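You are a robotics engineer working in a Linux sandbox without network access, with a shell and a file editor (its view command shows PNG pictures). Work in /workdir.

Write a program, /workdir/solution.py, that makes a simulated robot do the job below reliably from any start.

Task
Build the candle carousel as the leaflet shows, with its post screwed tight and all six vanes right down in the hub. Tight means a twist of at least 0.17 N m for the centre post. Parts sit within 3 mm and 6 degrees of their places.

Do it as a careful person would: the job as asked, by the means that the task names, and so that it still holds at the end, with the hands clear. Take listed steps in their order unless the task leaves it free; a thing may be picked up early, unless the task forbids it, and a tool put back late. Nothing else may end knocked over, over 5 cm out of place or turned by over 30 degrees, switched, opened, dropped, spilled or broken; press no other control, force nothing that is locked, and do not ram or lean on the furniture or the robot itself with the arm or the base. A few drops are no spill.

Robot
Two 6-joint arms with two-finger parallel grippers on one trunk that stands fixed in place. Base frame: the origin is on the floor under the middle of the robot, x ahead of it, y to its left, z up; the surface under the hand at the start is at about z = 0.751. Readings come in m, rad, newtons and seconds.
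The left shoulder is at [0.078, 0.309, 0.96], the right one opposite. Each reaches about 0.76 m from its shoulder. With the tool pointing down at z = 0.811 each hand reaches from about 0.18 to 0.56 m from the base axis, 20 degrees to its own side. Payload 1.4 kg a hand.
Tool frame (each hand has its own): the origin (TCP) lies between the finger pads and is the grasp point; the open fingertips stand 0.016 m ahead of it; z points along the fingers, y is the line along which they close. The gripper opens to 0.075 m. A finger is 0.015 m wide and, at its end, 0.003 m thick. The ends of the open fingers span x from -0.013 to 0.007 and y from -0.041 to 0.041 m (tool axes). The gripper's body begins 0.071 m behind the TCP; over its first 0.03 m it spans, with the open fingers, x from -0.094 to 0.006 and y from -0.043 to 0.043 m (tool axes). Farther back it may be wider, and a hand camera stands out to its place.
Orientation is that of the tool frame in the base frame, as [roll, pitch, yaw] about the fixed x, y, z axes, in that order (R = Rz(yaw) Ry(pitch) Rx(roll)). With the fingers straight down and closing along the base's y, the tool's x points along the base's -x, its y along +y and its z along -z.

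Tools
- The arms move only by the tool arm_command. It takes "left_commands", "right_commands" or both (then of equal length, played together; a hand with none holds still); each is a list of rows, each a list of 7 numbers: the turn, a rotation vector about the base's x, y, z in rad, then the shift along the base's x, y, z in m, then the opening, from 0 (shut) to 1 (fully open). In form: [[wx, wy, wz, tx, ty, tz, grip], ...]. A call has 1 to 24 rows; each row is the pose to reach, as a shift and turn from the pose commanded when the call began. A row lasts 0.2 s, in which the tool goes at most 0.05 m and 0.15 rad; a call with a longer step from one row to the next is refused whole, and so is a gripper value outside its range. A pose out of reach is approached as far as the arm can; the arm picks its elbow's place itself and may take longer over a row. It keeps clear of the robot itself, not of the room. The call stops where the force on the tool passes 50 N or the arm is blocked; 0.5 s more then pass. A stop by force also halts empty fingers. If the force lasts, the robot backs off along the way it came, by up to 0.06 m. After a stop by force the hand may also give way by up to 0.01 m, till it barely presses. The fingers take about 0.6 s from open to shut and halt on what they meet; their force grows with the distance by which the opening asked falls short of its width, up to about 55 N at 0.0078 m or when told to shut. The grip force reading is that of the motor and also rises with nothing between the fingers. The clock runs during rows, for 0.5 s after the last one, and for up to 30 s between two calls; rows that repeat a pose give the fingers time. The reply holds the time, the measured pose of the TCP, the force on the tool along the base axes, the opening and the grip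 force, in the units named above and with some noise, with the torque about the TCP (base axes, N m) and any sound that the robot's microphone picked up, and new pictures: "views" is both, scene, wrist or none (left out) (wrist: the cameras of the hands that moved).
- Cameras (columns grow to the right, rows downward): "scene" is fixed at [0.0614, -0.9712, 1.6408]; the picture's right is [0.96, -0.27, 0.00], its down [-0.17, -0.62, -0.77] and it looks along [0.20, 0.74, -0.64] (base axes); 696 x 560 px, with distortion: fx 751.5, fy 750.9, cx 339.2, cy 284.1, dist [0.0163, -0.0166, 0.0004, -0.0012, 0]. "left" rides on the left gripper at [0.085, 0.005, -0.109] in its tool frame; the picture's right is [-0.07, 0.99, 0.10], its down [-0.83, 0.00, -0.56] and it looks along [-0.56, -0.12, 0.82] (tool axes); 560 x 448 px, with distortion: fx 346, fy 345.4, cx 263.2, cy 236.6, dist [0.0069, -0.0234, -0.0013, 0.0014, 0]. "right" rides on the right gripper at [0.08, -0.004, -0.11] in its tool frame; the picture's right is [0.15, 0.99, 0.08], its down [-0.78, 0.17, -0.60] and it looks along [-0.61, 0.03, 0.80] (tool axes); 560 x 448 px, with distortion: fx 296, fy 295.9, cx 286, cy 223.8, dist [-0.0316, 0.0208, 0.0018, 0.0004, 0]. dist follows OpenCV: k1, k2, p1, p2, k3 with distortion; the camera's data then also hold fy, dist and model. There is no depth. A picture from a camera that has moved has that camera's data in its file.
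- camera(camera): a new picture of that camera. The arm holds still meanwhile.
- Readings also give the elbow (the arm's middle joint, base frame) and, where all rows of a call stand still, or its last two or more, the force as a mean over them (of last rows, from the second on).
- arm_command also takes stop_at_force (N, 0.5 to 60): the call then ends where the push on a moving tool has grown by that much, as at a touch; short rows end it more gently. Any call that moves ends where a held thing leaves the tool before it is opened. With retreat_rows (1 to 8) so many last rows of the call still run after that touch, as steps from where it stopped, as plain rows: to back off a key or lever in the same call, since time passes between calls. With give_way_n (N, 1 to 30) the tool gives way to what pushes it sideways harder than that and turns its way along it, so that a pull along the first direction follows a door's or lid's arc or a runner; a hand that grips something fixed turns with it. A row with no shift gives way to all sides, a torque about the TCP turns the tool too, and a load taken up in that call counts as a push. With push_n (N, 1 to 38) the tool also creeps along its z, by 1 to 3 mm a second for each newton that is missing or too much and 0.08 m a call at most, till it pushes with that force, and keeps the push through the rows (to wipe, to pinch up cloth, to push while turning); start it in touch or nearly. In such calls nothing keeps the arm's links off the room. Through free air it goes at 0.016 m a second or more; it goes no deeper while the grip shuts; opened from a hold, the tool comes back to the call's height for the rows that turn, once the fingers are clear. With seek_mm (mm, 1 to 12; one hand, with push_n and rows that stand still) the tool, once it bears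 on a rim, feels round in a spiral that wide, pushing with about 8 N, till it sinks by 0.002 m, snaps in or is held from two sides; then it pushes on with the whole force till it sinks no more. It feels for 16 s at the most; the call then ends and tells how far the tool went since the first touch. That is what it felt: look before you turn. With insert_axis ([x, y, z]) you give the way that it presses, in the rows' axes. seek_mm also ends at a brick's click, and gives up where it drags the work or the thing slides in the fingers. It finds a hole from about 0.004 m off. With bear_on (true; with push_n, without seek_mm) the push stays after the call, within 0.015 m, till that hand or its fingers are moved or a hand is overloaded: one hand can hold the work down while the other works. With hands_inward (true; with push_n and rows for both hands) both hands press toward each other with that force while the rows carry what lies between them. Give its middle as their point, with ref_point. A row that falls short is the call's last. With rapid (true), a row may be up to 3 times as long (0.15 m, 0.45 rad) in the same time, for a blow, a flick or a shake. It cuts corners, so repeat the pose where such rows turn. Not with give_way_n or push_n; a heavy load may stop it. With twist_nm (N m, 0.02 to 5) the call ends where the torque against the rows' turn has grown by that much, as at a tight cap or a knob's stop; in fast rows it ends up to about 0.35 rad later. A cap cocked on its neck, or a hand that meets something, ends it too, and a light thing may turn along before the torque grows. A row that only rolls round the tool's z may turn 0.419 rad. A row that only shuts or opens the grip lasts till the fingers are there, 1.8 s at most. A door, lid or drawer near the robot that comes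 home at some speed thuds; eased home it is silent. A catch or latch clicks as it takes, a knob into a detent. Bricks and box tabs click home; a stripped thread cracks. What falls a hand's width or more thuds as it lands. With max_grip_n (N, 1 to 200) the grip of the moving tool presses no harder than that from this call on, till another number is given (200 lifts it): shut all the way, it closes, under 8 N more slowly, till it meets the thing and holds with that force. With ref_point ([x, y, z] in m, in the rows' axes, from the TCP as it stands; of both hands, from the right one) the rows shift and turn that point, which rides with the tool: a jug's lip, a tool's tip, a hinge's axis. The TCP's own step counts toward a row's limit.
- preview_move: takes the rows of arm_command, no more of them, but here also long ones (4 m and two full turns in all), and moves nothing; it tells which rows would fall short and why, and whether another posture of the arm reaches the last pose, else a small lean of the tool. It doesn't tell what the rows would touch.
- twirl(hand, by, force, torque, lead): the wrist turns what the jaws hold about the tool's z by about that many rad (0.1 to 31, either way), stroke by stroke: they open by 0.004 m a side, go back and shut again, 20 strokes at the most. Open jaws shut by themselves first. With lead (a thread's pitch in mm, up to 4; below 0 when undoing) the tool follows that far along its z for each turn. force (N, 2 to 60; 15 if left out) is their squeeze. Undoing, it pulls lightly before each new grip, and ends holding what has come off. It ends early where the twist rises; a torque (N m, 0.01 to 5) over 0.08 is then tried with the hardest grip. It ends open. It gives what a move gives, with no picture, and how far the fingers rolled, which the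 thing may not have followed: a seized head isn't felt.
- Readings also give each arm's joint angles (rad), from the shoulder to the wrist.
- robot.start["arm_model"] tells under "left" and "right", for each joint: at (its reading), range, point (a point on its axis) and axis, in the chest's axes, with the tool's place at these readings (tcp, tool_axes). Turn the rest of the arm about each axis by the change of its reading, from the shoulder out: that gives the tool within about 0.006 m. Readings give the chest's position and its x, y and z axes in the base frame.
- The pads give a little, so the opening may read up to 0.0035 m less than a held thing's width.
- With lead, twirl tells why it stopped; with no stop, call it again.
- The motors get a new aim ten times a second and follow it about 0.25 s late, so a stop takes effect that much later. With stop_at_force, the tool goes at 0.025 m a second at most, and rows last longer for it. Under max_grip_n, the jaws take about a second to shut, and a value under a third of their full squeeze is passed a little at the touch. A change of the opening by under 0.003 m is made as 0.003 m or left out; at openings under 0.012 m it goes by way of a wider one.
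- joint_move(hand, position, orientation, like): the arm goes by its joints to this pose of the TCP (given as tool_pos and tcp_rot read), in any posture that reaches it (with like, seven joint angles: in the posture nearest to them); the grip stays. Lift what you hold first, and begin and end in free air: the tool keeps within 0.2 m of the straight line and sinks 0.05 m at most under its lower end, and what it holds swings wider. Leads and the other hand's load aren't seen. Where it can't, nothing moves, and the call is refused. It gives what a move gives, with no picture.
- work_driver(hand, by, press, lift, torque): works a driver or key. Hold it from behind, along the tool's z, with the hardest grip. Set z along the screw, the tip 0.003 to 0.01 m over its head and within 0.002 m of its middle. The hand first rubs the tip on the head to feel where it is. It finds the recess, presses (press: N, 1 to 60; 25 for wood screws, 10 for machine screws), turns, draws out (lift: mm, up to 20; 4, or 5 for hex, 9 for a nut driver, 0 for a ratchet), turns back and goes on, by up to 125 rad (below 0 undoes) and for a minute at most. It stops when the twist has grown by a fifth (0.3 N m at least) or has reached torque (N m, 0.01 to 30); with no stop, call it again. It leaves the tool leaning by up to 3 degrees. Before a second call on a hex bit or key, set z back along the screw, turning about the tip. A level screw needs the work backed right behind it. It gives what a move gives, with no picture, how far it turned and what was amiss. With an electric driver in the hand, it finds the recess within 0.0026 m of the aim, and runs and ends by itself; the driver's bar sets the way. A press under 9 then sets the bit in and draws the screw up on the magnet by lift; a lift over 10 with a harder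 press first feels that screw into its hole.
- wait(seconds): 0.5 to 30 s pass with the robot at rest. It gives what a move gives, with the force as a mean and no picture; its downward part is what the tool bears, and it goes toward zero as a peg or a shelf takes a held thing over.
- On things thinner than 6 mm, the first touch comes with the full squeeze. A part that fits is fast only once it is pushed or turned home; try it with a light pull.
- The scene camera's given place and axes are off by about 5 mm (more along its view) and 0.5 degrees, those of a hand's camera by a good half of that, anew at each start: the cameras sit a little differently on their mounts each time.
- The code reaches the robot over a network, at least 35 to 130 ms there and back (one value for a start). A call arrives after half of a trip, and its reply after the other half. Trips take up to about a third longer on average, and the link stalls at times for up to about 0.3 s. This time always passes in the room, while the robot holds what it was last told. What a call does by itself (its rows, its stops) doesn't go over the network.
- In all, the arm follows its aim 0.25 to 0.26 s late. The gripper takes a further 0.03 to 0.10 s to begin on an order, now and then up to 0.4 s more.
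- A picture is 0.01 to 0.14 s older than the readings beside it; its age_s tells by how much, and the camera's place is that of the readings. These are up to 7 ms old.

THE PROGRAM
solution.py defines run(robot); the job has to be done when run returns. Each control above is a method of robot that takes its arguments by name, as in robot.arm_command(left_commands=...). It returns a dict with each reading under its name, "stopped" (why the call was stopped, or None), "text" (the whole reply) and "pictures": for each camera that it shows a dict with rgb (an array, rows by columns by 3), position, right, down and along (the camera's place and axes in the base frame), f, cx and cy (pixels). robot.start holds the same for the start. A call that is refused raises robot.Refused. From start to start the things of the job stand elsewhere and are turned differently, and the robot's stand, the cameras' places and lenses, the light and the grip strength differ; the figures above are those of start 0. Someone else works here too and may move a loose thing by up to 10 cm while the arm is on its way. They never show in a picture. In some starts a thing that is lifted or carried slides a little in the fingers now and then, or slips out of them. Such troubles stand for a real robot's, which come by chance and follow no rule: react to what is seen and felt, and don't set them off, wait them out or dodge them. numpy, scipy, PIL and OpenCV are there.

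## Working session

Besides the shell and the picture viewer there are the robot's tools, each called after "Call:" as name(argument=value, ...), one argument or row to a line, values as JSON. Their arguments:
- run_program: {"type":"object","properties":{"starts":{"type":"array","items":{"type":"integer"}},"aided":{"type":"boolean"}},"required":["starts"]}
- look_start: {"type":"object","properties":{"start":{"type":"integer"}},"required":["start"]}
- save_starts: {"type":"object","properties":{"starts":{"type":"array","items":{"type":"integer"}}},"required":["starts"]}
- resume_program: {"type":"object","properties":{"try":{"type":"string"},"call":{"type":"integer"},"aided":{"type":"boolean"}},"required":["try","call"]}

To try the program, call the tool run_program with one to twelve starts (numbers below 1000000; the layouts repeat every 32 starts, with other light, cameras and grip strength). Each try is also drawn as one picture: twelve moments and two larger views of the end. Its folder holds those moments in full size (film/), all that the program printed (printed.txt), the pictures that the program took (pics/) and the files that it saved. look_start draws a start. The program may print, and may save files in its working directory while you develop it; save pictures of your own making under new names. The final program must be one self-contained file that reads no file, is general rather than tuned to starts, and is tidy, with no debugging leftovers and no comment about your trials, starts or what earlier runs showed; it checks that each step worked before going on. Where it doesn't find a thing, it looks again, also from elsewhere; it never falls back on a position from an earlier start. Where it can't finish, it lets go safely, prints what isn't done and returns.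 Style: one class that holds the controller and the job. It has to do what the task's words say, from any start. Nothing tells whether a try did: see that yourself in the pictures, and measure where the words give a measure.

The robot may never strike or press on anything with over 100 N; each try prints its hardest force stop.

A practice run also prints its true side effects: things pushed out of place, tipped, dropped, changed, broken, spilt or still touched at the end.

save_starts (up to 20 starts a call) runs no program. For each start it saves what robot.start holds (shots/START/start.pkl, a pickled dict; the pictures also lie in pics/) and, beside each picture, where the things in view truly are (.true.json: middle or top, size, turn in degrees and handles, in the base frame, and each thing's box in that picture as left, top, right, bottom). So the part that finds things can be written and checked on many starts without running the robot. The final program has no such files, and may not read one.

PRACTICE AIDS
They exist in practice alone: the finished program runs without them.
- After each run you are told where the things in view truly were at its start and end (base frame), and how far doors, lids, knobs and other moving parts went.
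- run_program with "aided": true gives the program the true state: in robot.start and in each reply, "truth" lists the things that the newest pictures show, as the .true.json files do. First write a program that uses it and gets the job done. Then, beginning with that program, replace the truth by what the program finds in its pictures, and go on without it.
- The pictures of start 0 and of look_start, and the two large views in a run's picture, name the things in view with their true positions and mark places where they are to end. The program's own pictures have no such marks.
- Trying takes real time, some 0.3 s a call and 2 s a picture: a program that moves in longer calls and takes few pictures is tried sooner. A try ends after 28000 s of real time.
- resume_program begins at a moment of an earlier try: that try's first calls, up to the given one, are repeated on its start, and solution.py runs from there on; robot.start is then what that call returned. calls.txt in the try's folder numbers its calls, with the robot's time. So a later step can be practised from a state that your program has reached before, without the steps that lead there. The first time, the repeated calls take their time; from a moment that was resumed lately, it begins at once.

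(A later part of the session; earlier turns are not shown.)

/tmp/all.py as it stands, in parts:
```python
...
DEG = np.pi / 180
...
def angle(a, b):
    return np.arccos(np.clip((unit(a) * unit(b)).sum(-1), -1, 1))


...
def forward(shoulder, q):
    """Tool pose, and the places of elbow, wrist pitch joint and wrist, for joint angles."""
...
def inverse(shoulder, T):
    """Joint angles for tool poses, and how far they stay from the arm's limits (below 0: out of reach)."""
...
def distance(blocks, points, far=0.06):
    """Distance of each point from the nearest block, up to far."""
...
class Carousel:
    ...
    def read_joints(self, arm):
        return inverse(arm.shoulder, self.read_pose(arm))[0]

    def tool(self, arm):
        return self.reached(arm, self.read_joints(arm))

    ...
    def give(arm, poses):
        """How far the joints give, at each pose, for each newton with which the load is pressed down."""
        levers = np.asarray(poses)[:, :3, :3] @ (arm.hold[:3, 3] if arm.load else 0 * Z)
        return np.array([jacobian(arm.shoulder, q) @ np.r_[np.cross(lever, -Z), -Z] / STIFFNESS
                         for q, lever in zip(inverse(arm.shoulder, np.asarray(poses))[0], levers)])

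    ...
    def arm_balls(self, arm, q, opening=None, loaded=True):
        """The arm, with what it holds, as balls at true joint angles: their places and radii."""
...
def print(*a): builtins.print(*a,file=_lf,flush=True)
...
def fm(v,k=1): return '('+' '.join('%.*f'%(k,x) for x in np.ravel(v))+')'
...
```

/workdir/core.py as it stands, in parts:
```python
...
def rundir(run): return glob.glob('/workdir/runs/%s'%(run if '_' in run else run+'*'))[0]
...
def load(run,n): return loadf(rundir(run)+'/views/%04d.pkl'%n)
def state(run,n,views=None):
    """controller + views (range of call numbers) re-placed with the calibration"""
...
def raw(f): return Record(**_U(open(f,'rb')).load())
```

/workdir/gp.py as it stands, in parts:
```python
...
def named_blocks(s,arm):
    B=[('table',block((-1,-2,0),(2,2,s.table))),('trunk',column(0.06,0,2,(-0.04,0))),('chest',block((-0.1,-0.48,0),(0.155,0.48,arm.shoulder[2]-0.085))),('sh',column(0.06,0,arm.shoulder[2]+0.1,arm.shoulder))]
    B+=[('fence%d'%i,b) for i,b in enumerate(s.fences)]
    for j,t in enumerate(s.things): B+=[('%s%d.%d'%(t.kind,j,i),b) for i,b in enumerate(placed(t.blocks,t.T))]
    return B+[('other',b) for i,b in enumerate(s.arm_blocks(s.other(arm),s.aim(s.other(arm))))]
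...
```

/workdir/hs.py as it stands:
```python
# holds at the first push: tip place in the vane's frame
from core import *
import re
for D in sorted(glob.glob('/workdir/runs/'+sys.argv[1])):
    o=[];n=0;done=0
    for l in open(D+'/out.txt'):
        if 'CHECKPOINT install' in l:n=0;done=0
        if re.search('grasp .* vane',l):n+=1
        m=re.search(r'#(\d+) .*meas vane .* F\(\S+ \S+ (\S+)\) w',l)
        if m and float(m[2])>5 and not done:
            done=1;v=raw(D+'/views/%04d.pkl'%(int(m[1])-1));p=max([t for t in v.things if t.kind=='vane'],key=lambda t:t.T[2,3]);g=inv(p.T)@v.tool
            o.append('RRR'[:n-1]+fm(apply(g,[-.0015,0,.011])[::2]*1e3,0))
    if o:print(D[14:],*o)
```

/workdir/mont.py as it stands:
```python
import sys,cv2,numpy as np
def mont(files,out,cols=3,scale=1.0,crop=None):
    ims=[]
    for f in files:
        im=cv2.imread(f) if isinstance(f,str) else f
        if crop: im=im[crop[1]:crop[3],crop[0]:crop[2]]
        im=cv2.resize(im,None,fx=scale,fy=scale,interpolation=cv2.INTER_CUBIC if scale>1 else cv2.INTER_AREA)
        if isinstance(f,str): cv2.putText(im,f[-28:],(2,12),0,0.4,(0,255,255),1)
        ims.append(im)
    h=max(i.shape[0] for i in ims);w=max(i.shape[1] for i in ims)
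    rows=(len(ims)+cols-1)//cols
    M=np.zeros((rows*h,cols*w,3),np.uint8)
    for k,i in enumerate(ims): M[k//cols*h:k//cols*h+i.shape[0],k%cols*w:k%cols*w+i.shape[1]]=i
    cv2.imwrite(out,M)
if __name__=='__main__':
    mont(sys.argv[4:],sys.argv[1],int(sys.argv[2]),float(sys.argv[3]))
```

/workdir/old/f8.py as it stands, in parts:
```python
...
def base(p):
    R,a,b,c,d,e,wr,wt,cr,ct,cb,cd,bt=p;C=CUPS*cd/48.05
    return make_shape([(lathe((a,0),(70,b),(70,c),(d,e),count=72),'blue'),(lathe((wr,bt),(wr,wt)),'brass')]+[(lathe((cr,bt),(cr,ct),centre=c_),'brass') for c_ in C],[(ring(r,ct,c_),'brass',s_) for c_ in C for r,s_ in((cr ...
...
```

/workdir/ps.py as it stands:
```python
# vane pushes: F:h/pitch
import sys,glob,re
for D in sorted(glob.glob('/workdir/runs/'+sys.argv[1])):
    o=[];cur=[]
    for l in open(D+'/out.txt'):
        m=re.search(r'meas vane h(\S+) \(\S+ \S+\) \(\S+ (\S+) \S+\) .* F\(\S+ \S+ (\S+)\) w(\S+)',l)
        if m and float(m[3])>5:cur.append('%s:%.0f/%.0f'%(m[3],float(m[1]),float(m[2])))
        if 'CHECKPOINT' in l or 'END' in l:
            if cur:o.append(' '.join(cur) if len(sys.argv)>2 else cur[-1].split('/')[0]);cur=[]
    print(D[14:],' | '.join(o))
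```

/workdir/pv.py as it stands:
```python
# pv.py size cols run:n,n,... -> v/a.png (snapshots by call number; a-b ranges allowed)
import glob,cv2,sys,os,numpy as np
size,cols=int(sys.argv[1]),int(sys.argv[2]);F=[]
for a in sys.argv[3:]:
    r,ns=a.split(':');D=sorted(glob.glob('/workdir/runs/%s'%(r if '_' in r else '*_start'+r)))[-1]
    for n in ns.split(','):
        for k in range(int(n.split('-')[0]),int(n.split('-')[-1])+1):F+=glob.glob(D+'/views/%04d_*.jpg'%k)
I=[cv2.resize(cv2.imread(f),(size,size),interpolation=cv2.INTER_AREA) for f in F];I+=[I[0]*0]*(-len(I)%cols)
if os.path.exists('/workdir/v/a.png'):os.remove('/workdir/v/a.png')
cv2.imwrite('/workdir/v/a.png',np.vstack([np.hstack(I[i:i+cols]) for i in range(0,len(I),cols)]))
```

Call:
run_program(
  starts=[16,17,18,20,21,22,25],
  aided=true,
)

```text
start 16: the program ran to its end; ended at 2293 s after 1239 calls; force stops 0; side effects: none; picture: runs/037_start16/film.png
truly, at the start (base frame, m): carousel base middle [0.501, 0.126, 0.775], turned -31.0 degrees; thin red candle middle [0.368, -0.114, 0.815], turned 50.0 degrees; thin red candle middle [0.379, -0.165, 0.815], turned -99.0 degrees; thin red candle middle [0.39, -0.215, 0.815], turned -51.0 degrees; thin red candle middle [0.401, -0.266, 0.815], turned 73.0 degrees; vane hub middle [0.529, -0.054, 0.783], turned -123.0 degrees; wooden vane middle [0.335, 0.447, 0.784], turned 47.0 degrees; wooden vane middle [0.44, 0.461, 0.791], turned -86.0 degrees; wooden vane middle [0.527, 0.467, 0.791], turned -86.0 degrees; wooden vane middle [0.361, 0.323, 0.791], turned -86.0 degrees; wooden vane middle [0.449, 0.329, 0.791], turned -86.0 degrees; wooden vane middle [0.536, 0.335, 0.791], turned -86.0 degrees; centre post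 middle [0.523, -0.195, 0.851], turned -73.0 degrees; wick pin middle [0.441, -0.447, 0.82], turned -131.0 degrees; vane board middle [0.444, 0.393, 0.775], turned -86.0 degrees; carousel post board middle [0.47, -0.171, 0.773], turned -78.0 degrees
truly, at the end (base frame, m): carousel base middle [0.377, 0.049, 0.775], turned -44.0 degrees; thin red candle middle [0.378, -0.005, 0.818], turned 133.0 degrees; thin red candle middle [0.323, 0.048, 0.819], turned -16.0 degrees; thin red candle middle [0.43, 0.05, 0.819], turned 92.0 degrees; thin red candle middle [0.376, 0.102, 0.819], turned 96.0 degrees; vane hub middle [0.377, 0.049, 0.936], turned -109.0 degrees; wooden vane middle [0.436, 0.059, 0.947], turned 11.0 degrees; wooden vane middle [0.339, 0.094, 0.954], turned 131.0 degrees; wooden vane middle [0.397, 0.105, 0.95], turned 71.0 degrees; wooden vane middle [0.358, -0.008, 0.95], turned -110.0 degrees; wooden vane middle [0.319, 0.038, 0.953], turned -169.0 degrees; wooden vane middle [0.417, 0.003, 0.947], turned -49.0 degrees; centre post middle [0.377, 0.049, 0.862], turned -48.0 degrees; vane board middle [0.445, 0.393, 0.775], turned -86.0 degrees; wick pin middle [0.441, -0.447, 0.82], turned -131.0 degrees; carousel post board middle [0.47, -0.171, 0.773], turned -78.0 degrees

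start 17: the program ran to its end; ended at 2025 s after 1087 calls; force stops 0; side effects: none; picture: runs/037_start17/film.png
truly, at the start (base frame, m): carousel base middle [0.464, -0.008, 0.776], turned 165.0 degrees; thin red candle middle [0.379, -0.232, 0.815], turned -160.0 degrees; thin red candle middle [0.382, -0.284, 0.815], turned -123.0 degrees; thin red candle middle [0.385, -0.335, 0.815], turned 142.0 degrees; thin red candle middle [0.388, -0.387, 0.815], turned 83.0 degrees; vane hub middle [0.498, -0.237, 0.783], turned 0.0 degrees; wooden vane middle [0.342, 0.376, 0.771], turned 23.0 degrees; wooden vane middle [0.466, 0.377, 0.791], turned -97.0 degrees; wooden vane middle [0.592, 0.35, 0.772], turned -39.0 degrees; wooden vane middle [0.363, 0.256, 0.791], turned -97.0 degrees; wooden vane middle [0.45, 0.246, 0.791], turned -97.0 degrees; wooden vane middle [0.537, 0.235, 0.791], turned -97.0 degrees; centre post middle [0.517, -0.347, 0.851], turned 103.0 degrees; carousel post board middle [0.471, -0.304, 0.773], turned -87.0 degrees; vane board middle [0.457, 0.309, 0.775], turned -97.0 degrees
truly, at the end (base frame, m): carousel base middle [0.397, 0.005, 0.776], turned 142.0 degrees; thin red candle middle [0.404, -0.048, 0.818], turned -42.0 degrees; thin red candle middle [0.344, -0.002, 0.819], turned -24.0 degrees; thin red candle middle [0.391, 0.058, 0.818], turned 168.0 degrees; thin red candle middle [0.451, 0.011, 0.818], turned -100.0 degrees; vane hub middle [0.398, 0.005, 0.937], turned -139.0 degrees; wooden vane middle [0.409, -0.054, 0.95], turned -80.0 degrees; wooden vane middle [0.444, 0.044, 0.948], turned 41.0 degrees; wooden vane middle [0.455, -0.015, 0.948], turned -20.0 degrees; wooden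 vane middle [0.342, 0.025, 0.953], turned 161.0 degrees; wooden vane middle [0.388, 0.064, 0.951], turned 100.0 degrees; wooden vane middle [0.353, -0.034, 0.952], turned -139.0 degrees; centre post middle [0.397, 0.005, 0.862], turned 149.0 degrees; vane board middle [0.457, 0.309, 0.775], turned -97.0 degrees; carousel post board middle [0.471, -0.304, 0.773], turned -87.0 degrees; mould half middle [0.718, -0.333, 0.81], turned 59.0 degrees

start 18: the program ran to its end; ended at 2348 s after 1197 calls; force stops 0; side effects: none; picture: runs/037_start18/film.png
truly, at the start (base frame, m): carousel base middle [0.464, 0.076, 0.776], turned -77.0 degrees; thin red candle middle [0.36, -0.139, 0.814], turned 85.0 degrees; thin red candle middle [0.366, -0.188, 0.814], turned 32.0 degrees; thin red candle middle [0.372, -0.236, 0.814], turned 139.0 degrees; thin red candle middle [0.378, -0.285, 0.814], turned -108.0 degrees; vane hub middle [0.482, -0.097, 0.783], turned -151.0 degrees; wooden vane middle [0.394, 0.482, 0.791], turned -102.0 degrees; wooden vane middle [0.466, 0.421, 0.787], turned -164.0 degrees; wooden vane middle [0.557, 0.446, 0.791], turned -102.0 degrees; wooden vane middle [0.367, 0.359, 0.791], turned -102.0 degrees; wooden vane middle [0.432, 0.269, 0.776], turned -111.0 degrees; wooden vane middle [0.53, 0.323, 0.791], turned -102.0 degrees; centre post middle [0.523, -0.25, 0.848], turned -91.0 degrees; vane board middle [0.462, 0.4, 0.775], turned -102.0 degrees; carousel post board middle [0.452, -0.202, 0.773], turned -83.0 degrees; black bag middle [0.158, 0.921, 0.958], its own corners [[0.023, 0.728, 0.957], [0.286, 0.724, 0.96], [0.292, 1.124, 0.957], [0.029, 1.127, 0.957]], 100% lying open
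truly, at the end (base frame, m): carousel base middle [0.367, 0.024, 0.776], turned -114.0 degrees; thin red candle middle [0.385, -0.024, 0.817], turned 160.0 degrees; thin red candle middle [0.35, 0.072, 0.817], turned 145.0 degrees; thin red candle middle [0.415, 0.042, 0.817], turned 60.0 degrees; vane hub middle [0.367, 0.024, 0.93], turned 169.0 degrees; wooden vane middle [0.405, 0.068, 0.941], turned 50.0 degrees; wooden vane middle [0.349, 0.078, 0.943], turned 109.0 degrees; wooden vane middle [0.331, -0.019, 0.945], turned -131.0 degrees; wooden vane middle [0.312, 0.035, 0.945], turned 170.0 degrees; wooden vane middle [0.424, 0.014, 0.939], turned -10.0 degrees; wooden vane middle [0.387, -0.029, 0.942], turned -70.0 degrees; centre post middle [0.367, 0.024, 0.859], turned 15.0 degrees; vane board middle [0.462, 0.4, 0.775], turned -102.0 degrees; carousel post board middle [0.452, -0.202, 0.773], turned -83.0 degrees

start 20: the program ran to its end; ended at 2094 s after 1129 calls; force stops 0; side effects: none; picture: runs/037_start20/film.png
truly, at the start (base frame, m): carousel base middle [0.394, 0.164, 0.775], turned 90.0 degrees; thin red candle middle [0.403, -0.075, 0.812], turned 141.0 degrees; thin red candle middle [0.392, -0.122, 0.812], turned 115.0 degrees; thin red candle middle [0.382, -0.169, 0.812], turned -120.0 degrees; thin red candle middle [0.371, -0.216, 0.812], turned 13.0 degrees; vane hub middle [0.544, -0.068, 0.781], turned 15.0 degrees; wooden vane middle [0.339, 0.523, 0.789], turned -76.0 degrees; wooden vane middle [0.429, 0.521, 0.776], turned 153.0 degrees; wooden vane middle [0.497, 0.563, 0.789], turned -76.0 degrees; wooden vane middle [0.369, 0.404, 0.789], turned -76.0 degrees; wooden vane middle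 [0.446, 0.344, 0.77], turned 67.0 degrees; wooden vane middle [0.527, 0.444, 0.789], turned -76.0 degrees; centre post middle [0.501, -0.218, 0.845], turned -130.0 degrees; vane board middle [0.434, 0.481, 0.774], turned -76.0 degrees; carousel post board middle [0.467, -0.163, 0.772], turned -103.0 degrees; wick pin middle [0.64, -0.377, 0.815], turned 82.0 degrees
truly, at the end (base frame, m): carousel base middle [0.344, 0.085, 0.775], turned -19.0 degrees; thin red candle middle [0.299, 0.063, 0.815], turned 142.0 degrees; thin red candle middle [0.323, 0.13, 0.815], turned 107.0 degrees; thin red candle middle [0.365, 0.039, 0.815], turned -58.0 degrees; thin red candle middle [0.39, 0.106, 0.815], turned 176.0 degrees; vane hub middle [0.344, 0.085, 0.925], turned 92.0 degrees; wooden vane middle [0.346, 0.029, 0.939], turned -89.0 degrees; wooden vane middle [0.295, 0.111, 0.936], turned 152.0 degrees; wooden vane middle [0.297, 0.055, 0.938], turned -148.0 degrees; wooden vane middle [0.393, 0.059, 0.939], turned -28.0 degrees; wooden vane middle [0.391, 0.115, 0.938], turned 32.0 degrees; wooden vane middle [0.342, 0.14, 0.936], turned 92.0 degrees; centre post middle [0.344, 0.085, 0.856], turned 1.0 degrees; vane board middle [0.433, 0.481, 0.774], turned -76.0 degrees; carousel post board middle [0.466, -0.163, 0.772], turned -103.0 degrees; wick pin middle [0.64, -0.377, 0.815], turned 82.0 degrees

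start 21: the program ran to its end; ended at 2338 s after 1216 calls; force stops 0; side effects: none; picture: runs/037_start21/film.png
truly, at the start (base frame, m): carousel base middle [0.422, -0.11, 0.762], turned 155.0 degrees; thin red candle middle [0.336, -0.318, 0.801], turned -88.0 degrees; thin red candle middle [0.335, -0.369, 0.801], turned 49.0 degrees; thin red candle middle [0.334, -0.421, 0.801], turned -50.0 degrees; thin red candle middle [0.332, -0.473, 0.801], turned -22.0 degrees; vane hub middle [0.507, -0.284, 0.769], turned 83.0 degrees; wooden vane middle [0.41, 0.264, 0.777], turned -100.0 degrees; wooden vane middle [0.496, 0.248, 0.777], turned -100.0 degrees; wooden vane middle [0.583, 0.232, 0.777], turned -100.0 degrees; wooden vane middle [0.386, 0.134, 0.777], turned -100.0 degrees; wooden vane middle [0.455, 0.051, 0.757], turned -90.0 degrees; wooden vane middle [0.559, 0.102, 0.777], turned -100.0 degrees; centre post middle [0.464, -0.448, 0.837], turned 179.0 degrees; carousel post board middle [0.422, -0.397, 0.759], turned -91.0 degrees; vane board middle [0.484, 0.18, 0.761], turned -100.0 degrees; black bag middle [0.23, 0.75, 0.943], its own corners [[0.08, 0.569, 0.942], [0.342, 0.543, 0.945], [0.382, 0.94, 0.942], [0.12, 0.966, 0.942]], 100% lying open
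truly, at the end (base frame, m): carousel base middle [0.364, -0.073, 0.762], turned 88.0 degrees; thin red candle middle [0.403, -0.036, 0.804], turned -80.0 degrees; thin red candle middle [0.327, -0.034, 0.805], turned 49.0 degrees; thin red candle middle [0.401, -0.112, 0.804], turned 29.0 degrees; thin red candle middle [0.325, -0.11, 0.805], turned 38.0 degrees; vane hub middle [0.364, -0.073, 0.923], turned -168.0 degrees; wooden vane middle [0.345, -0.131, 0.935], turned -108.0 degrees; wooden vane middle [0.306, -0.086, 0.939], turned -168.0 degrees; wooden vane middle [0.324, -0.03, 0.94], turned 133.0 degrees; wooden vane middle [0.423, -0.061, 0.934], turned 12.0 degrees; wooden vane middle [0.404, -0.119, 0.933], turned -49.0 degrees; wooden vane middle [0.382, -0.017, 0.938], turned 72.0 degrees; centre post middle [0.364, -0.073, 0.848], turned 121.0 degrees; carousel post board middle [0.422, -0.397, 0.759], turned -91.0 degrees; vane board middle [0.484, 0.18, 0.761], turned -100.0 degrees

start 22: the program ran to its end; ended at 2156 s after 1092 calls; force stops 0; side effects: none; picture: runs/037_start22/film.png
truly, at the start (base frame, m): carousel base middle [0.522, 0.144, 0.768], turned -179.0 degrees; thin red candle middle [0.452, -0.156, 0.804], turned 144.0 degrees; thin red candle middle [0.468, -0.2, 0.804], turned 84.0 degrees; thin red candle middle [0.485, -0.243, 0.804], turned -121.0 degrees; thin red candle middle [0.501, -0.287, 0.804], turned 20.0 degrees; vane hub middle [0.518, -0.087, 0.774], turned 39.0 degrees; wooden vane middle [0.409, 0.534, 0.764], turned 161.0 degrees; wooden vane middle [0.525, 0.508, 0.782], turned -104.0 degrees; wooden vane middle [0.601, 0.489, 0.782], turned -104.0 degrees; wooden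 vane middle [0.419, 0.413, 0.782], turned -104.0 degrees; wooden vane middle [0.495, 0.393, 0.782], turned -104.0 degrees; wooden vane middle [0.572, 0.373, 0.782], turned -104.0 degrees; centre post middle [0.636, -0.208, 0.836], turned 104.0 degrees; wick pin middle [0.304, 0.674, 0.81], turned -158.0 degrees; vane board middle [0.509, 0.449, 0.767], turned -104.0 degrees; carousel post board middle [0.55, -0.194, 0.766], turned -69.0 degrees
truly, at the end (base frame, m): carousel base middle [0.445, 0.091, 0.768], turned 53.0 degrees; thin red candle middle [0.397, 0.084, 0.807], turned 167.0 degrees; thin red candle middle [0.438, 0.139, 0.806], turned 66.0 degrees; thin red candle middle [0.452, 0.043, 0.807], turned -37.0 degrees; thin red candle middle [0.493, 0.097, 0.807], turned 160.0 degrees; vane hub middle [0.445, 0.091, 0.913], turned 161.0 degrees; wooden vane middle [0.455, 0.038, 0.928], turned -79.0 degrees; wooden vane middle [0.486, 0.126, 0.925], turned 40.0 degrees; wooden vane middle [0.394, 0.109, 0.924], turned 160.0 degrees; wooden vane middle [0.495, 0.073, 0.927], turned -20.0 degrees; wooden vane middle [0.404, 0.056, 0.926], turned -140.0 degrees; wooden vane middle [0.436, 0.144, 0.924], turned 100.0 degrees; centre post middle [0.445, 0.091, 0.846], turned -150.0 degrees; vane board middle [0.509, 0.449, 0.767], turned -104.0 degrees; carousel post board middle [0.55, -0.193, 0.766], turned -70.0 degrees; wick pin middle [0.304, 0.674, 0.81], turned -158.0 degrees

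start 25: the program ran to its end; ended at 1890 s after 1021 calls; force stops 0; side effects: carousel vane is still touched; picture: runs/037_start25/film.png
truly, at the start (base frame, m): carousel base middle [0.566, 0.051, 0.762], turned 109.0 degrees; thin red candle middle [0.425, -0.193, 0.8], turned 121.0 degrees; thin red candle middle [0.432, -0.242, 0.8], turned -150.0 degrees; thin red candle middle [0.44, -0.292, 0.8], turned -62.0 degrees; thin red candle middle [0.447, -0.341, 0.8], turned -81.0 degrees; vane hub middle [0.52, -0.184, 0.769], turned -118.0 degrees; wooden vane middle [0.424, 0.389, 0.777], turned -89.0 degrees; wooden vane middle [0.509, 0.366, 0.766], turned 83.0 degrees; wooden vane middle [0.593, 0.391, 0.777], turned -89.0 degrees; wooden vane middle [0.426, 0.261, 0.777], turned -89.0 degrees; wooden vane middle [0.511, 0.237, 0.763], turned 68.0 degrees; wooden vane middle [0.595, 0.264, 0.777], turned -89.0 degrees; centre post middle [0.575, -0.281, 0.834], turned -37.0 degrees; mould half middle [0.442, 0.594, 0.792], turned 82.0 degrees; vane board middle [0.509, 0.324, 0.761], turned -89.0 degrees; carousel post board middle [0.52, -0.255, 0.759], turned -82.0 degrees
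truly, at the end (base frame, m): carousel base middle [0.425, 0.016, 0.762], turned 17.0 degrees; thin red candle middle [0.4, -0.03, 0.803], turned -130.0 degrees; thin red candle middle [0.38, 0.04, 0.803], turned -103.0 degrees; thin red candle middle [0.472, -0.011, 0.803], turned 98.0 degrees; thin red candle middle [0.45, 0.061, 0.803], turned -53.0 degrees; vane hub middle [0.455, 0.011, 0.788], turned 57.0 degrees; wooden vane middle [0.424, 0.389, 0.777], turned -89.0 degrees; wooden vane middle [0.509, 0.366, 0.766], turned 83.0 degrees; wooden vane middle [0.593, 0.391, 0.777], turned -89.0 degrees; wooden vane middle [0.476, 0.051, 0.981], turned 13.0 degrees; wooden vane middle [0.496, 0.051, 0.774], turned 58.0 degrees; wooden vane middle [0.595, 0.264, 0.777], turned -89.0 degrees; centre post middle [0.425, 0.016, 0.846], turned 160.0 degrees; carousel post board middle [0.52, -0.255, 0.759], turned -82.0 degrees; carousel leaflet middle [0.771, 0.066, 0.877], turned -87.0 degrees; vane board middle [0.509, 0.324, 0.761], turned -89.0 degrees
```

```bash
cd /workdir && ./sm; python3 ps.py '037*' all; python3 hs.py '037*'
```

```text
037_start16 #1239 t2292 END real 2731 cpu 185 post 1 candle 4 hub 1 vane 6 relay 0
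   #895 vane: the left arm can't reach where it has to go. [start_part glide follow]
   #1124 vane: the vane isn't where it was seen. [reach_for locate locate]
037_start17 #1087 t2025 END real 2472 cpu 198 post 1 candle 4 hub 1 vane 6 relay 4
   #580 hub: the hub isn't where it was seen. [reach_for locate locate]
037_start18 #1197 t2348 END real 2727 cpu 198 post 1 candle 4 hub 1 vane 6 relay 1
   #437 candle: the right arm fell short. [follow play send]
   #1129 vane: the right arm can't reach where it has to go. [install push_home follow]
037_start20 #1129 t2094 END real 2587 cpu 163 post 1 candle 4 hub 1 vane 6 relay 0
037_start21 #1216 t2338 END real 2828 cpu 213 post 1 candle 4 hub 1 vane 6 relay 5
   #700 vane: the vane or its seat isn't where it should be. [push_home measure measure]
   #1154 vane: the vane or its seat isn't where it should be. [line_up measure measure]
037_start22 #1092 t2156 END real 2468 cpu 172 post 1 candle 4 hub 1 vane 6 relay 2
037_start25 #1021 t1889 END real 2111 cpu 144 post 1 candle 4 hub 1 vane 1 relay 0
   #793 vane: the left arm can't reach where it has to go. [start_part glide follow]
   #849 vane: the vane or its seat isn't where it should be. [line_up measure measure]
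   #904 vane: the hub isn't where it was seen. [bring_over locate locate]
   #926 vane: the hub isn't where it was seen. [reach_for locate locate]
   #993 vane: the hub isn't where it was seen. [bring_over locate locate]
   #1021 vane: the hub isn't where it was seen. [bring_over locate locate]
037_start16 7:-0/0 | 14:0/-1 | 7:3/-0 15:-0/-0 | 8:3/-1 13:-1/-0 | 14:-1/-1
037_start17 8:3/-1 14:-1/1 | 9:12/-2 14:-0/-0 | 9:10/-4 13:2/-1 21:0/-1 | 8:2/-2 16:-1/-0 | 8:14/-5 16:9/-2 22:6/-1 27:4/-0 31:0/1 | 7:4/-2 14:-0/-1
037_start18 11:13/1 18:10/1 21:2/0 27:-0/0 | 11:10/-3 14:-0/-0 | 12:11/1 16:4/0 22:-0/-0 | 11:11/-1 14:-0/-0 | 11:11/-0 16:-0/0 | 11:11/-1 15:1/-3 | 7:-1/-0
037_start20 14:13/-3 19:10/-1 21:-0/0 | 11:12/-2 19:10/1 23:9/5 26:0/0 | 12:11/-3 16:8/2 23:7/4 25:-1/2 | 13:12/-0 18:5/0 21:-0/0 | 13:12/-0 17:10/0 21:-0/-1 | 15:11/1 15:3/-0 20:-1/0
037_start21 10:16/-2 15:3/-9 | 8:5/-1 15:5/-1 20:-1/-1 | 8:12/-1 15:-1/-0 | 10:13/-0 13:-0/-1 | 13:14/-2 19:11/-0 22:-0/-1 | 12:13/1 15:2/0 20:0/-0 | 12:15/-3 14:5/-0 20:1/0 26:0/0
037_start22 8:-0/-1 | 8:-1/-0 | 7:-0/-1 | 6:3/-2 15:0/-0 22:0/-0 | 7:5/-4 14:-0/-0 | 10:5/-3 16:-0/-0
037_start25 12:13/-2 14:4/-0 20:0/-0
037_start16 (3 6) (6 5) (4 1) (2 7) (0 4)
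037_start17 (1 8) (2 7) (2 6) (5 3) RR(2 3) RR(0 5)
037_start18 (3 3) (5 4) (3 4) (4 2) (4 3) R(-0 7)
037_start20 (3 5) (7 3) (5 5) (5 1) (4 2) (2 1)
037_start21 (4 1) (5 1) (3 1) R(5 2) RR(5 2) RR(4 2)
037_start22 (3 2) (5 3) (6 2) (3 2) (4 2) RR(4 3)
037_start25 (9 2)
```

```bash
cd /workdir && ./lr 037_start25 765 850 ' at '; for a in "16 878 895" "18 1118 1129" "21 688 700" "21 1140 1154"; do set -- $a; echo == $1; ./lr 037_start$1 $2 $3 ' at |Setback'; done; grep -h '!#437' runs/037_start18/out.txt;  python3 pv.py 330 6 25:791,792,848,849 16:1122,1124 17:578,580 21:699,700,1153,1154
```

```text
#768 meas vane h23.1 (16.3 23.8) (5.6 -2.9 -4.6) m0.89 0.85 lag(20.6 -15.3 1.4) F(0 -0 1) w3.0 P-96
#779 meas vane h21.0 (8.9 20.3) (3.2 -1.9 2.5) m0.83 0.89 lag(13.6 -9.4 -0.4) F(-0 -1 1) w3.0 P-98
#790 meas vane h24.3 (7.2 12.0) (2.8 -1.2 1.9) m0.57 0.87 lag(11.5 -7.4 1.5) F(0 0 -1) w3.0 P-98
#793 meas vane h19.0 (3.0 8.3) (1.2 -1.9 -1.5) m0.83 0.88 lag(3.3 -3.2 6.8) F(1 -1 3) w3.0 P-98
Setback: the left arm can't reach where it has to go.
#814 seat 0 cost 1.6
#816 held (0.2 -0.0 0.0)d (-0.0 -0.0 0.0)mm m0.94 lag(1.1 1.6 4.1) F(0 -0 0) w3.0
#817 locate hub (-0.5 -1.2 0.4)d (0.7 -1.6 0.8)mm m0.88 err(-5 8 -1) tilt 4/3
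#820 meas vane h36.2 (-0.4 3.2) (0.9 1.9 0.3) m0.84 0.91 lag(1.1 1.6 4.1) F(0 -1 0) w3.0 P9
#823 meas vane h22.1 (-0.2 -0.3) (0.1 0.2 0.2) m0.96 0.88 lag(-0.4 -0.3 -0.8) F(-1 1 -1) w3.0 P9
#829 meas vane h19.8 (0.3 0.3) (0.1 0.2 0.0) m0.92 0.86 lag(0.2 0.0 -0.3) F(1 -0 0) w3.0 P9
#832 meas vane h17.1 (1.4 -0.4) (0.8 -3.9 -3.5) m0.95 0.83 lag(2.4 -0.0 3.4) F(1 -0 1) w3.0 P12
#835 meas vane h16.6 (1.9 -0.8) (1.5 -4.5 -5.2) m0.84 0.85 lag(1.8 0.2 1.3) F(-2 1 -1) w3.0 P9
#838 meas vane h16.5 (1.5 -0.8) (3.8 -5.0 -5.9) m0.83 0.80 lag(1.1 0.2 0.0) F(2 -2 0) w3.0 P14
 !#840 arm_command heard: thud
#849 meas vane h16.1 (27.3 12.5) (1.5 -6.7 0.7) m0.87 0.08 lag(28.3 -18.4 -1.3) F(0 0 0) w3.0 P57
Setback: the vane or its seat isn't where it should be.
== 16
#880 meas vane h18.3 (-0.3 -0.3) (0.3 -3.2 -11.1) m0.95 0.86 lag(-2.0 2.5 -3.7) F(-0 0 -0) w3.1 P-52
#891 meas vane h19.4 (0.9 -2.7) (-0.9 -0.7 -6.0) m0.94 0.90 lag(0.2 0.4 -2.1) F(2 -0 2) w3.1 P-46
#895 meas vane h18.6 (0.8 -2.2) (-1.0 -0.3 -6.3) m0.95 0.89 lag(1.0 1.1 6.2) F(1 -0 4) w3.1 P-41
== 18
#1120 meas vane h15.7 (0.3 -0.1) (2.1 -5.3 -1.8) m0.92 0.79 lag(-0.1 1.7 2.2) F(-1 1 1) w3.1 P170
#1123 meas vane h15.6 (0.4 -0.0) (2.1 -6.4 -1.7) m0.90 0.81 lag(0.6 1.2 2.1) F(0 -0 0) w2.7 P170
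#1126 meas vane h10.7 (0.4 0.3) (0.9 -0.8 -0.8) m0.94 0.81 lag(-0.2 -0.3 9.4) F(-1 0 11) w2.7 P170
#1129 meas vane h0.9 (1.2 1.2) (1.6 -2.6 4.0) m0.77 0.81 lag(-0.4 -0.3 1.0) F(0 1 15) w2.7 P169
== 21
#688 meas vane h21.6 (-0.4 1.2) (0.7 0.7 -0.1) m0.94 0.91 lag(0.3 0.3 0.2) F(0 -1 1) w3.5 P117
#691 meas vane h17.5 (0.7 -0.4) (0.6 -3.6 -0.6) m0.89 0.92 lag(1.6 -0.4 3.3) F(0 -1 3) w3.5 P117
#694 meas vane h17.4 (0.7 -0.2) (0.6 -3.4 -0.2) m0.89 0.91 lag(2.0 -0.1 3.2) F(-1 -0 0) w3.2 P117
#697 meas vane h15.9 (0.8 0.0) (-0.4 -2.3 -0.6) m0.90 0.91 lag(-0.2 -0.6 14.2) F(-2 1 10) w3.2 P118
#700 meas vane h3.0 (2.8 -1.0) (-0.7 -8.7 -5.4) m0.47 0.90 lag(-0.5 0.1 4.4) F(-2 1 15) w3.2 P118
== 21
#1144 meas vane h19.5 (-0.2 -0.8) (-4.4 -0.6 -1.9) m0.78 0.81 lag(-0.2 0.1 -0.2) F(1 -0 0) w3.2 P180
#1148 meas vane h18.7 (-0.1 -0.2) (-1.3 -4.3 -0.3) m0.92 0.80 lag(0.5 -0.2 4.2) F(0 -0 -0) w3.2 P179
#1151 meas vane h18.6 (-0.1 -0.5) (-5.7 0.2 3.0) m0.94 0.81 lag(-1.0 4.3 -8.1) F(0 1 0) w3.2 P173
#1154 meas vane h25.7 (-0.7 1.4) (2.6 7.3 1.1) m0.93 0.20 lag(-0.4 0.7 -1.3) F(0 -0 -0) w3.2 P-167
  !#437 arm_command right hand out of reach, approached as far as the arm can: row 4 (row 4: the arm would meet the robot's body; short by 0.004 m and 0.017 rad)
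```

View /workdir/v/a.png

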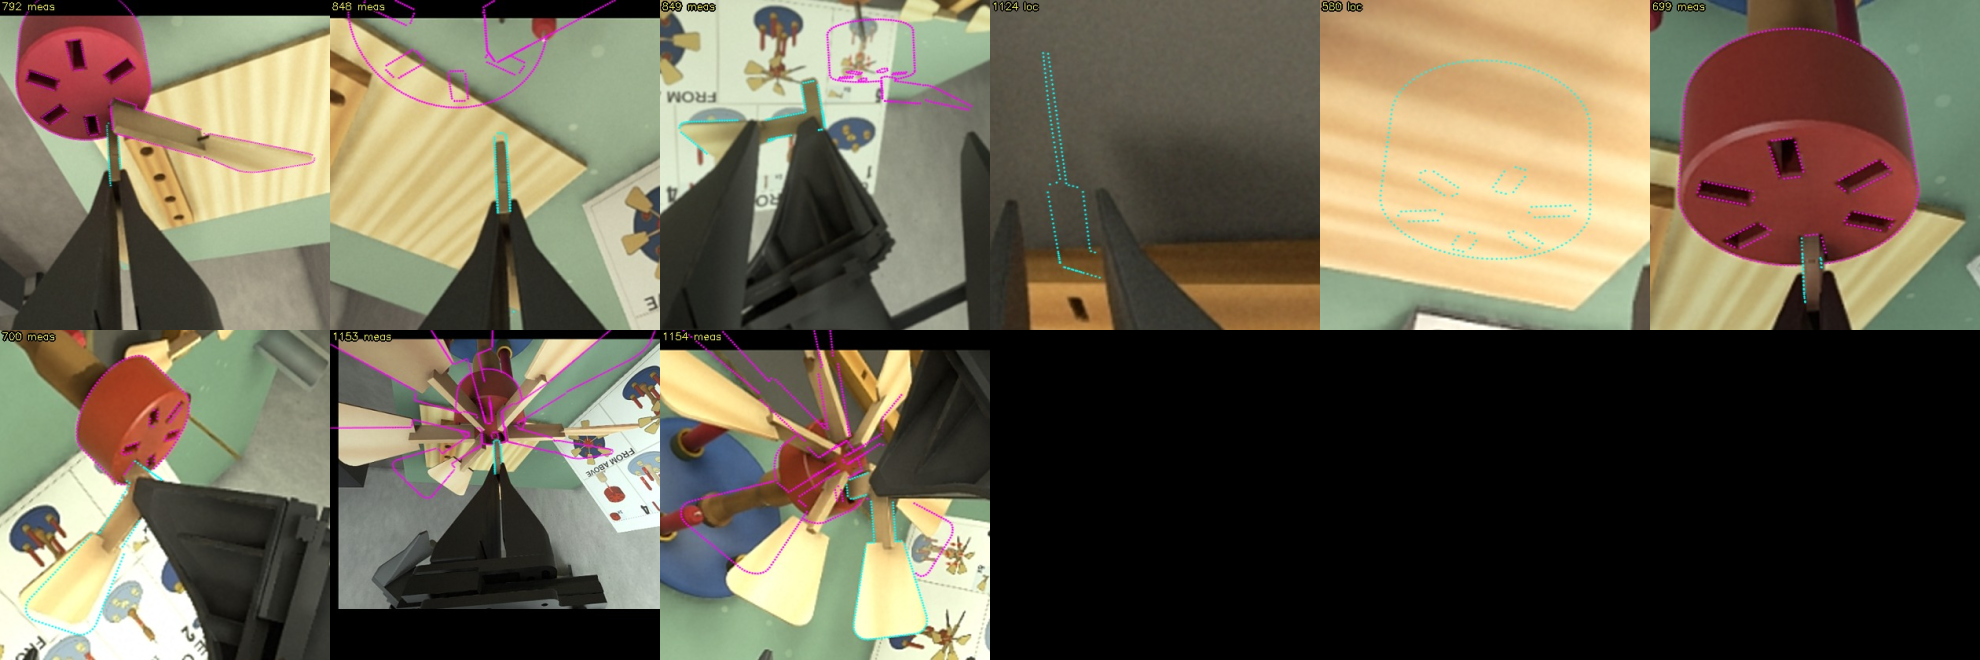

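```bash
cd /workdir && export OMP_NUM_THREADS=1 && ./lr 037_start25 728 760 ' at |locate'; ./lr 037_start16 835 879 'locate';./lr 037_start21 1118 1144 'locate'; python3 - <<'E'
from core import *
for r,ns in (('25',(747,751,767,822,828,831,837)),('16',(868,879,890,894)),('21',(1143,1147,1150,1153)),('18',(1119,1128))):
    for n in ns:
        try:v=raw(rundir('037_start'+r)+'/views/%04d.pkl'%n)
        except Exception:continue
        q=inverse(np.array([.06,.3 if v.side=='left' else -.3,.96]),v.told)[0];print(r,n,v.side,fm(q,2),'lean %.0f'%(angle(v.tool[:3,2],-Z)/DEG))
import pickle
print([j for j in np.round(pickle.load(open('shots/0/start.pkl','rb'))['arm_model']['left']['range'],3).tolist()])
s=state('037_start25',793)[0];print(s.left.shoulder,s.left.offsets/DEG,s.base.T[:3,3])
s=state('037_start18',437)[0];print(s.right.shoulder,s.tool(s.right)[:3,3],s.right.command[:3,3],s.read_joints(s.right),s.tool(s.left)[:3,3],s.reply['right_ft_force'])
E
```

```text
#729 held (0.2 0.0 0.1)d (-0.2 -0.4 -0.1)mm m0.85 lag(0.1 1.3 -0.8) F(-1 0 0) w3.0
#729 seat 1 cost 3.8
#731 held (-0.1 -0.0 -0.1)d (0.1 -0.0 0.0)mm m0.35 lag(1.3 0.2 5.4) F(-1 2 -1) w3.0
#735 meas vane h35.4 (1.5 -3.2) (1.2 -2.8 -1.6) m0.60 0.86 lag(1.3 0.2 5.5) F(-2 0 -1) w3.0 P-92
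#746 meas vane h21.2 (12.1 11.8) (2.7 -2.8 -2.2) m0.86 0.84 lag(12.3 -7.2 -0.7) F(-2 1 -1) w3.0 P-92
#757 meas vane h22.5 (11.0 22.5) (4.1 -1.5 9.0) m0.90 0.89 lag(15.1 -9.8 2.1) F(-0 1 -1) w3.0 P-101
#836 meas vane h25.1 (0.6 -8.1) (-2.1 -0.4 -13.7) m0.91 0.88 lag(4.0 -1.4 -2.6) F(2 -1 0) w3.1 P-80
#847 meas vane h21.1 (3.5 -13.6) (-3.1 -0.6 -1.2) m0.95 0.90 lag(9.9 -5.5 -4.3) F(0 -0 0) w3.1 P-80
#858 meas vane h19.1 (0.6 -12.8) (-2.0 -1.4 -12.1) m0.93 0.85 lag(6.1 -3.3 -2.2) F(1 -1 1) w3.1 P-68
#869 meas vane h19.0 (4.7 -21.5) (-2.1 0.2 -3.1) m0.91 0.87 lag(14.6 -5.6 -2.1) F(1 0 -0) w3.1 P-64
#1122 meas vane h19.0 (-0.2 -0.2) (-3.2 2.0 -0.1) m0.71 0.81 lag(-0.1 0.1 -0.3) F(1 -0 0) w3.2 P180
#1132 meas vane h19.5 (-0.3 0.1) (3.2 2.2 1.6) m0.69 0.81 lag(-0.1 0.6 -0.0) F(2 -2 1) w3.2 P178
#1138 meas vane h22.1 (-0.0 -1.3) (-3.0 -1.2 -2.4) m0.65 0.82 lag(-0.2 -0.0 0.7) F(-1 0 -1) w3.2 P180
#1144 meas vane h19.5 (-0.2 -0.8) (-4.4 -0.6 -1.9) m0.78 0.81 lag(-0.2 0.1 -0.2) F(1 -0 0) w3.2 P180
25 767 left (-0.65 0.92 0.48 1.46 -0.32 0.97) lean 22
25 822 left (-0.65 0.60 1.06 1.05 -0.15 0.16) lean 23
25 828 left (-0.64 0.60 1.07 1.04 -0.15 0.16) lean 23
25 831 left (-0.64 0.59 1.11 1.00 -0.15 0.17) lean 24
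25 837 left (-0.64 0.75 0.74 1.29 -0.13 0.09) lean 18
16 868 left (-0.59 0.58 1.00 1.50 0.16 -1.52) lean 11
16 879 left (-0.60 0.51 1.10 1.51 0.17 -1.60) lean 11
16 890 left (-0.57 0.49 1.14 1.51 0.11 -1.76) lean 9
16 894 left (-0.57 0.47 1.17 1.51 0.10 -1.86) lean 8
21 1143 left (-0.84 0.51 1.25 0.78 -0.23 0.23) lean 34
21 1147 left (-0.88 0.50 1.28 0.75 -0.13 0.20) lean 34
21 1150 left (-0.84 0.52 1.22 0.82 -0.23 0.24) lean 33
21 1153 left (-0.88 0.49 1.26 0.80 -0.15 0.30) lean 33
18 1119 right (0.83 0.63 0.97 1.34 -0.36 1.12) lean 24
18 1128 right (0.80 0.74 0.85 1.42 -0.28 1.05) lean 18
[[-2.583, 3.019], [-1.536, 2.059], [0.0, 0.0], [0.035, 3.054], [-1.536, 1.536], [0.035, 3.107], [-2.059, 2.059]]
[0.06 0.3  0.96] [ 1.012 -0.342  0.796  2.282  1.315  1.841] [0.423 0.025 0.746]
[ 0.06 -0.3   0.96] [ 0.317 -0.     0.839] [ 0.284 -0.034  0.799] [ 0.881  0.21   2.42  -0.304 -0.062  0.152] [0.309 0.081 0.838] [-2.2, -0.8, 10.3]
```

```bash
cd /workdir && export OMP_NUM_THREADS=1 && python3 - <<'E'
from core import *
import gp
for r,n in (('037_start18',437),('035_start4',538)):
    s=state(r,n)[0];a=s.right;B=[x for x in gp.named_blocks(s,a) if x[0] in('other','chest','trunk','sh')];q=s.read_joints(a);g=s.give(a,[s.tool(a)])[0]
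    print(r,fm(q,2),fm(s.read_joints(s.left),2),fm(s.tool(s.left)[:3,3],2))
    for F in (0,8,15,22):
        T=forward(a.shoulder,(q+F*g)[None])[0];P,R=s.arm_balls(a,(q+F*g)[None]);d=[(distance([b],P[0],.3)-R) for n,b in B];K=np.argsort([x.min() for x in d])[:3]
        print('  ',F,fm(T[0,:3,3],3),'cam',fm((T[0]@a.mount)[:3,3],3),[(B[k][0],k,round(d[k].min()*1e3),len(R)-d[k].argmin()) for k in K])
E
grep -h "robot's body" runs/0[23]*/out.txt | cut -c1-150 | head
```

```text
037_start18 (0.88 0.21 2.42 -0.30 -0.06 0.15) (-0.25 0.40 2.51 -0.43 -0.99 -0.52) (0.31 0.08 0.84)
   0 (0.313 0.001 0.837) cam (0.222 -0.094 0.849) [('other', 3, 29, 187), ('chest', 1, 36, 81), ('other', 4, 44, 151)]
   8 (0.284 -0.033 0.799) cam (0.197 -0.125 0.836) [('chest', 1, 11, 81), ('other', 3, 41, 127), ('other', 4, 52, 127)]
   15 (0.256 -0.066 0.773) cam (0.175 -0.151 0.830) [('chest', 1, -10, 81), ('other', 3, 51, 127), ('other', 4, 76, 100)]
   22 (0.227 -0.101 0.754) cam (0.153 -0.177 0.831) [('chest', 1, -31, 81), ('sh', 2, 61, 81), ('other', 3, 84, 100)]
035_start4 (1.10 0.51 2.12 -0.42 -0.29 0.28) (0.10 0.59 2.12 0.56 -1.07 0.30) (0.33 0.18 0.82)
   0 (0.315 0.116 0.832) cam (0.226 0.032 0.828) [('other', 3, 18, 203), ('other', 4, 39, 171), ('chest', 1, 40, 81)]
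   8 (0.292 0.078 0.782) cam (0.205 -0.006 0.802) [('chest', 1, 20, 81), ('other', 3, 48, 151), ('other', 4, 51, 127)]
   15 (0.269 0.040 0.746) cam (0.186 -0.040 0.787) [('chest', 1, 2, 81), ('other', 3, 62, 127), ('other', 4, 87, 100)]
   22 (0.245 -0.002 0.717) cam (0.167 -0.075 0.779) [('chest', 1, -17, 81), ('other', 3, 102, 100), ('other', 4, 113, 8)]
  #46 arm_command left hand out of reach, approached as far as the arm can: row 22 (row 22: the arm would meet the robot's body; short by 0.007 m and 
  #42 arm_command left hand out of reach, approached as far as the arm can: row 22 (row 22: the arm would meet the robot's body; short by 0.005 m and 
  #42 arm_command left hand out of reach, approached as far as the arm can: row 21 (row 21: the arm would meet the robot's body; short by 0.007 m and 
  !#538 arm_command right hand out of reach, approached as far as the arm can: row 7 (row 7: the arm would meet the robot's body; short by 0.003 m and
  !#437 arm_command right hand out of reach, approached as far as the arm can: row 4 (row 4: the arm would meet the robot's body; short by 0.004 m and
```

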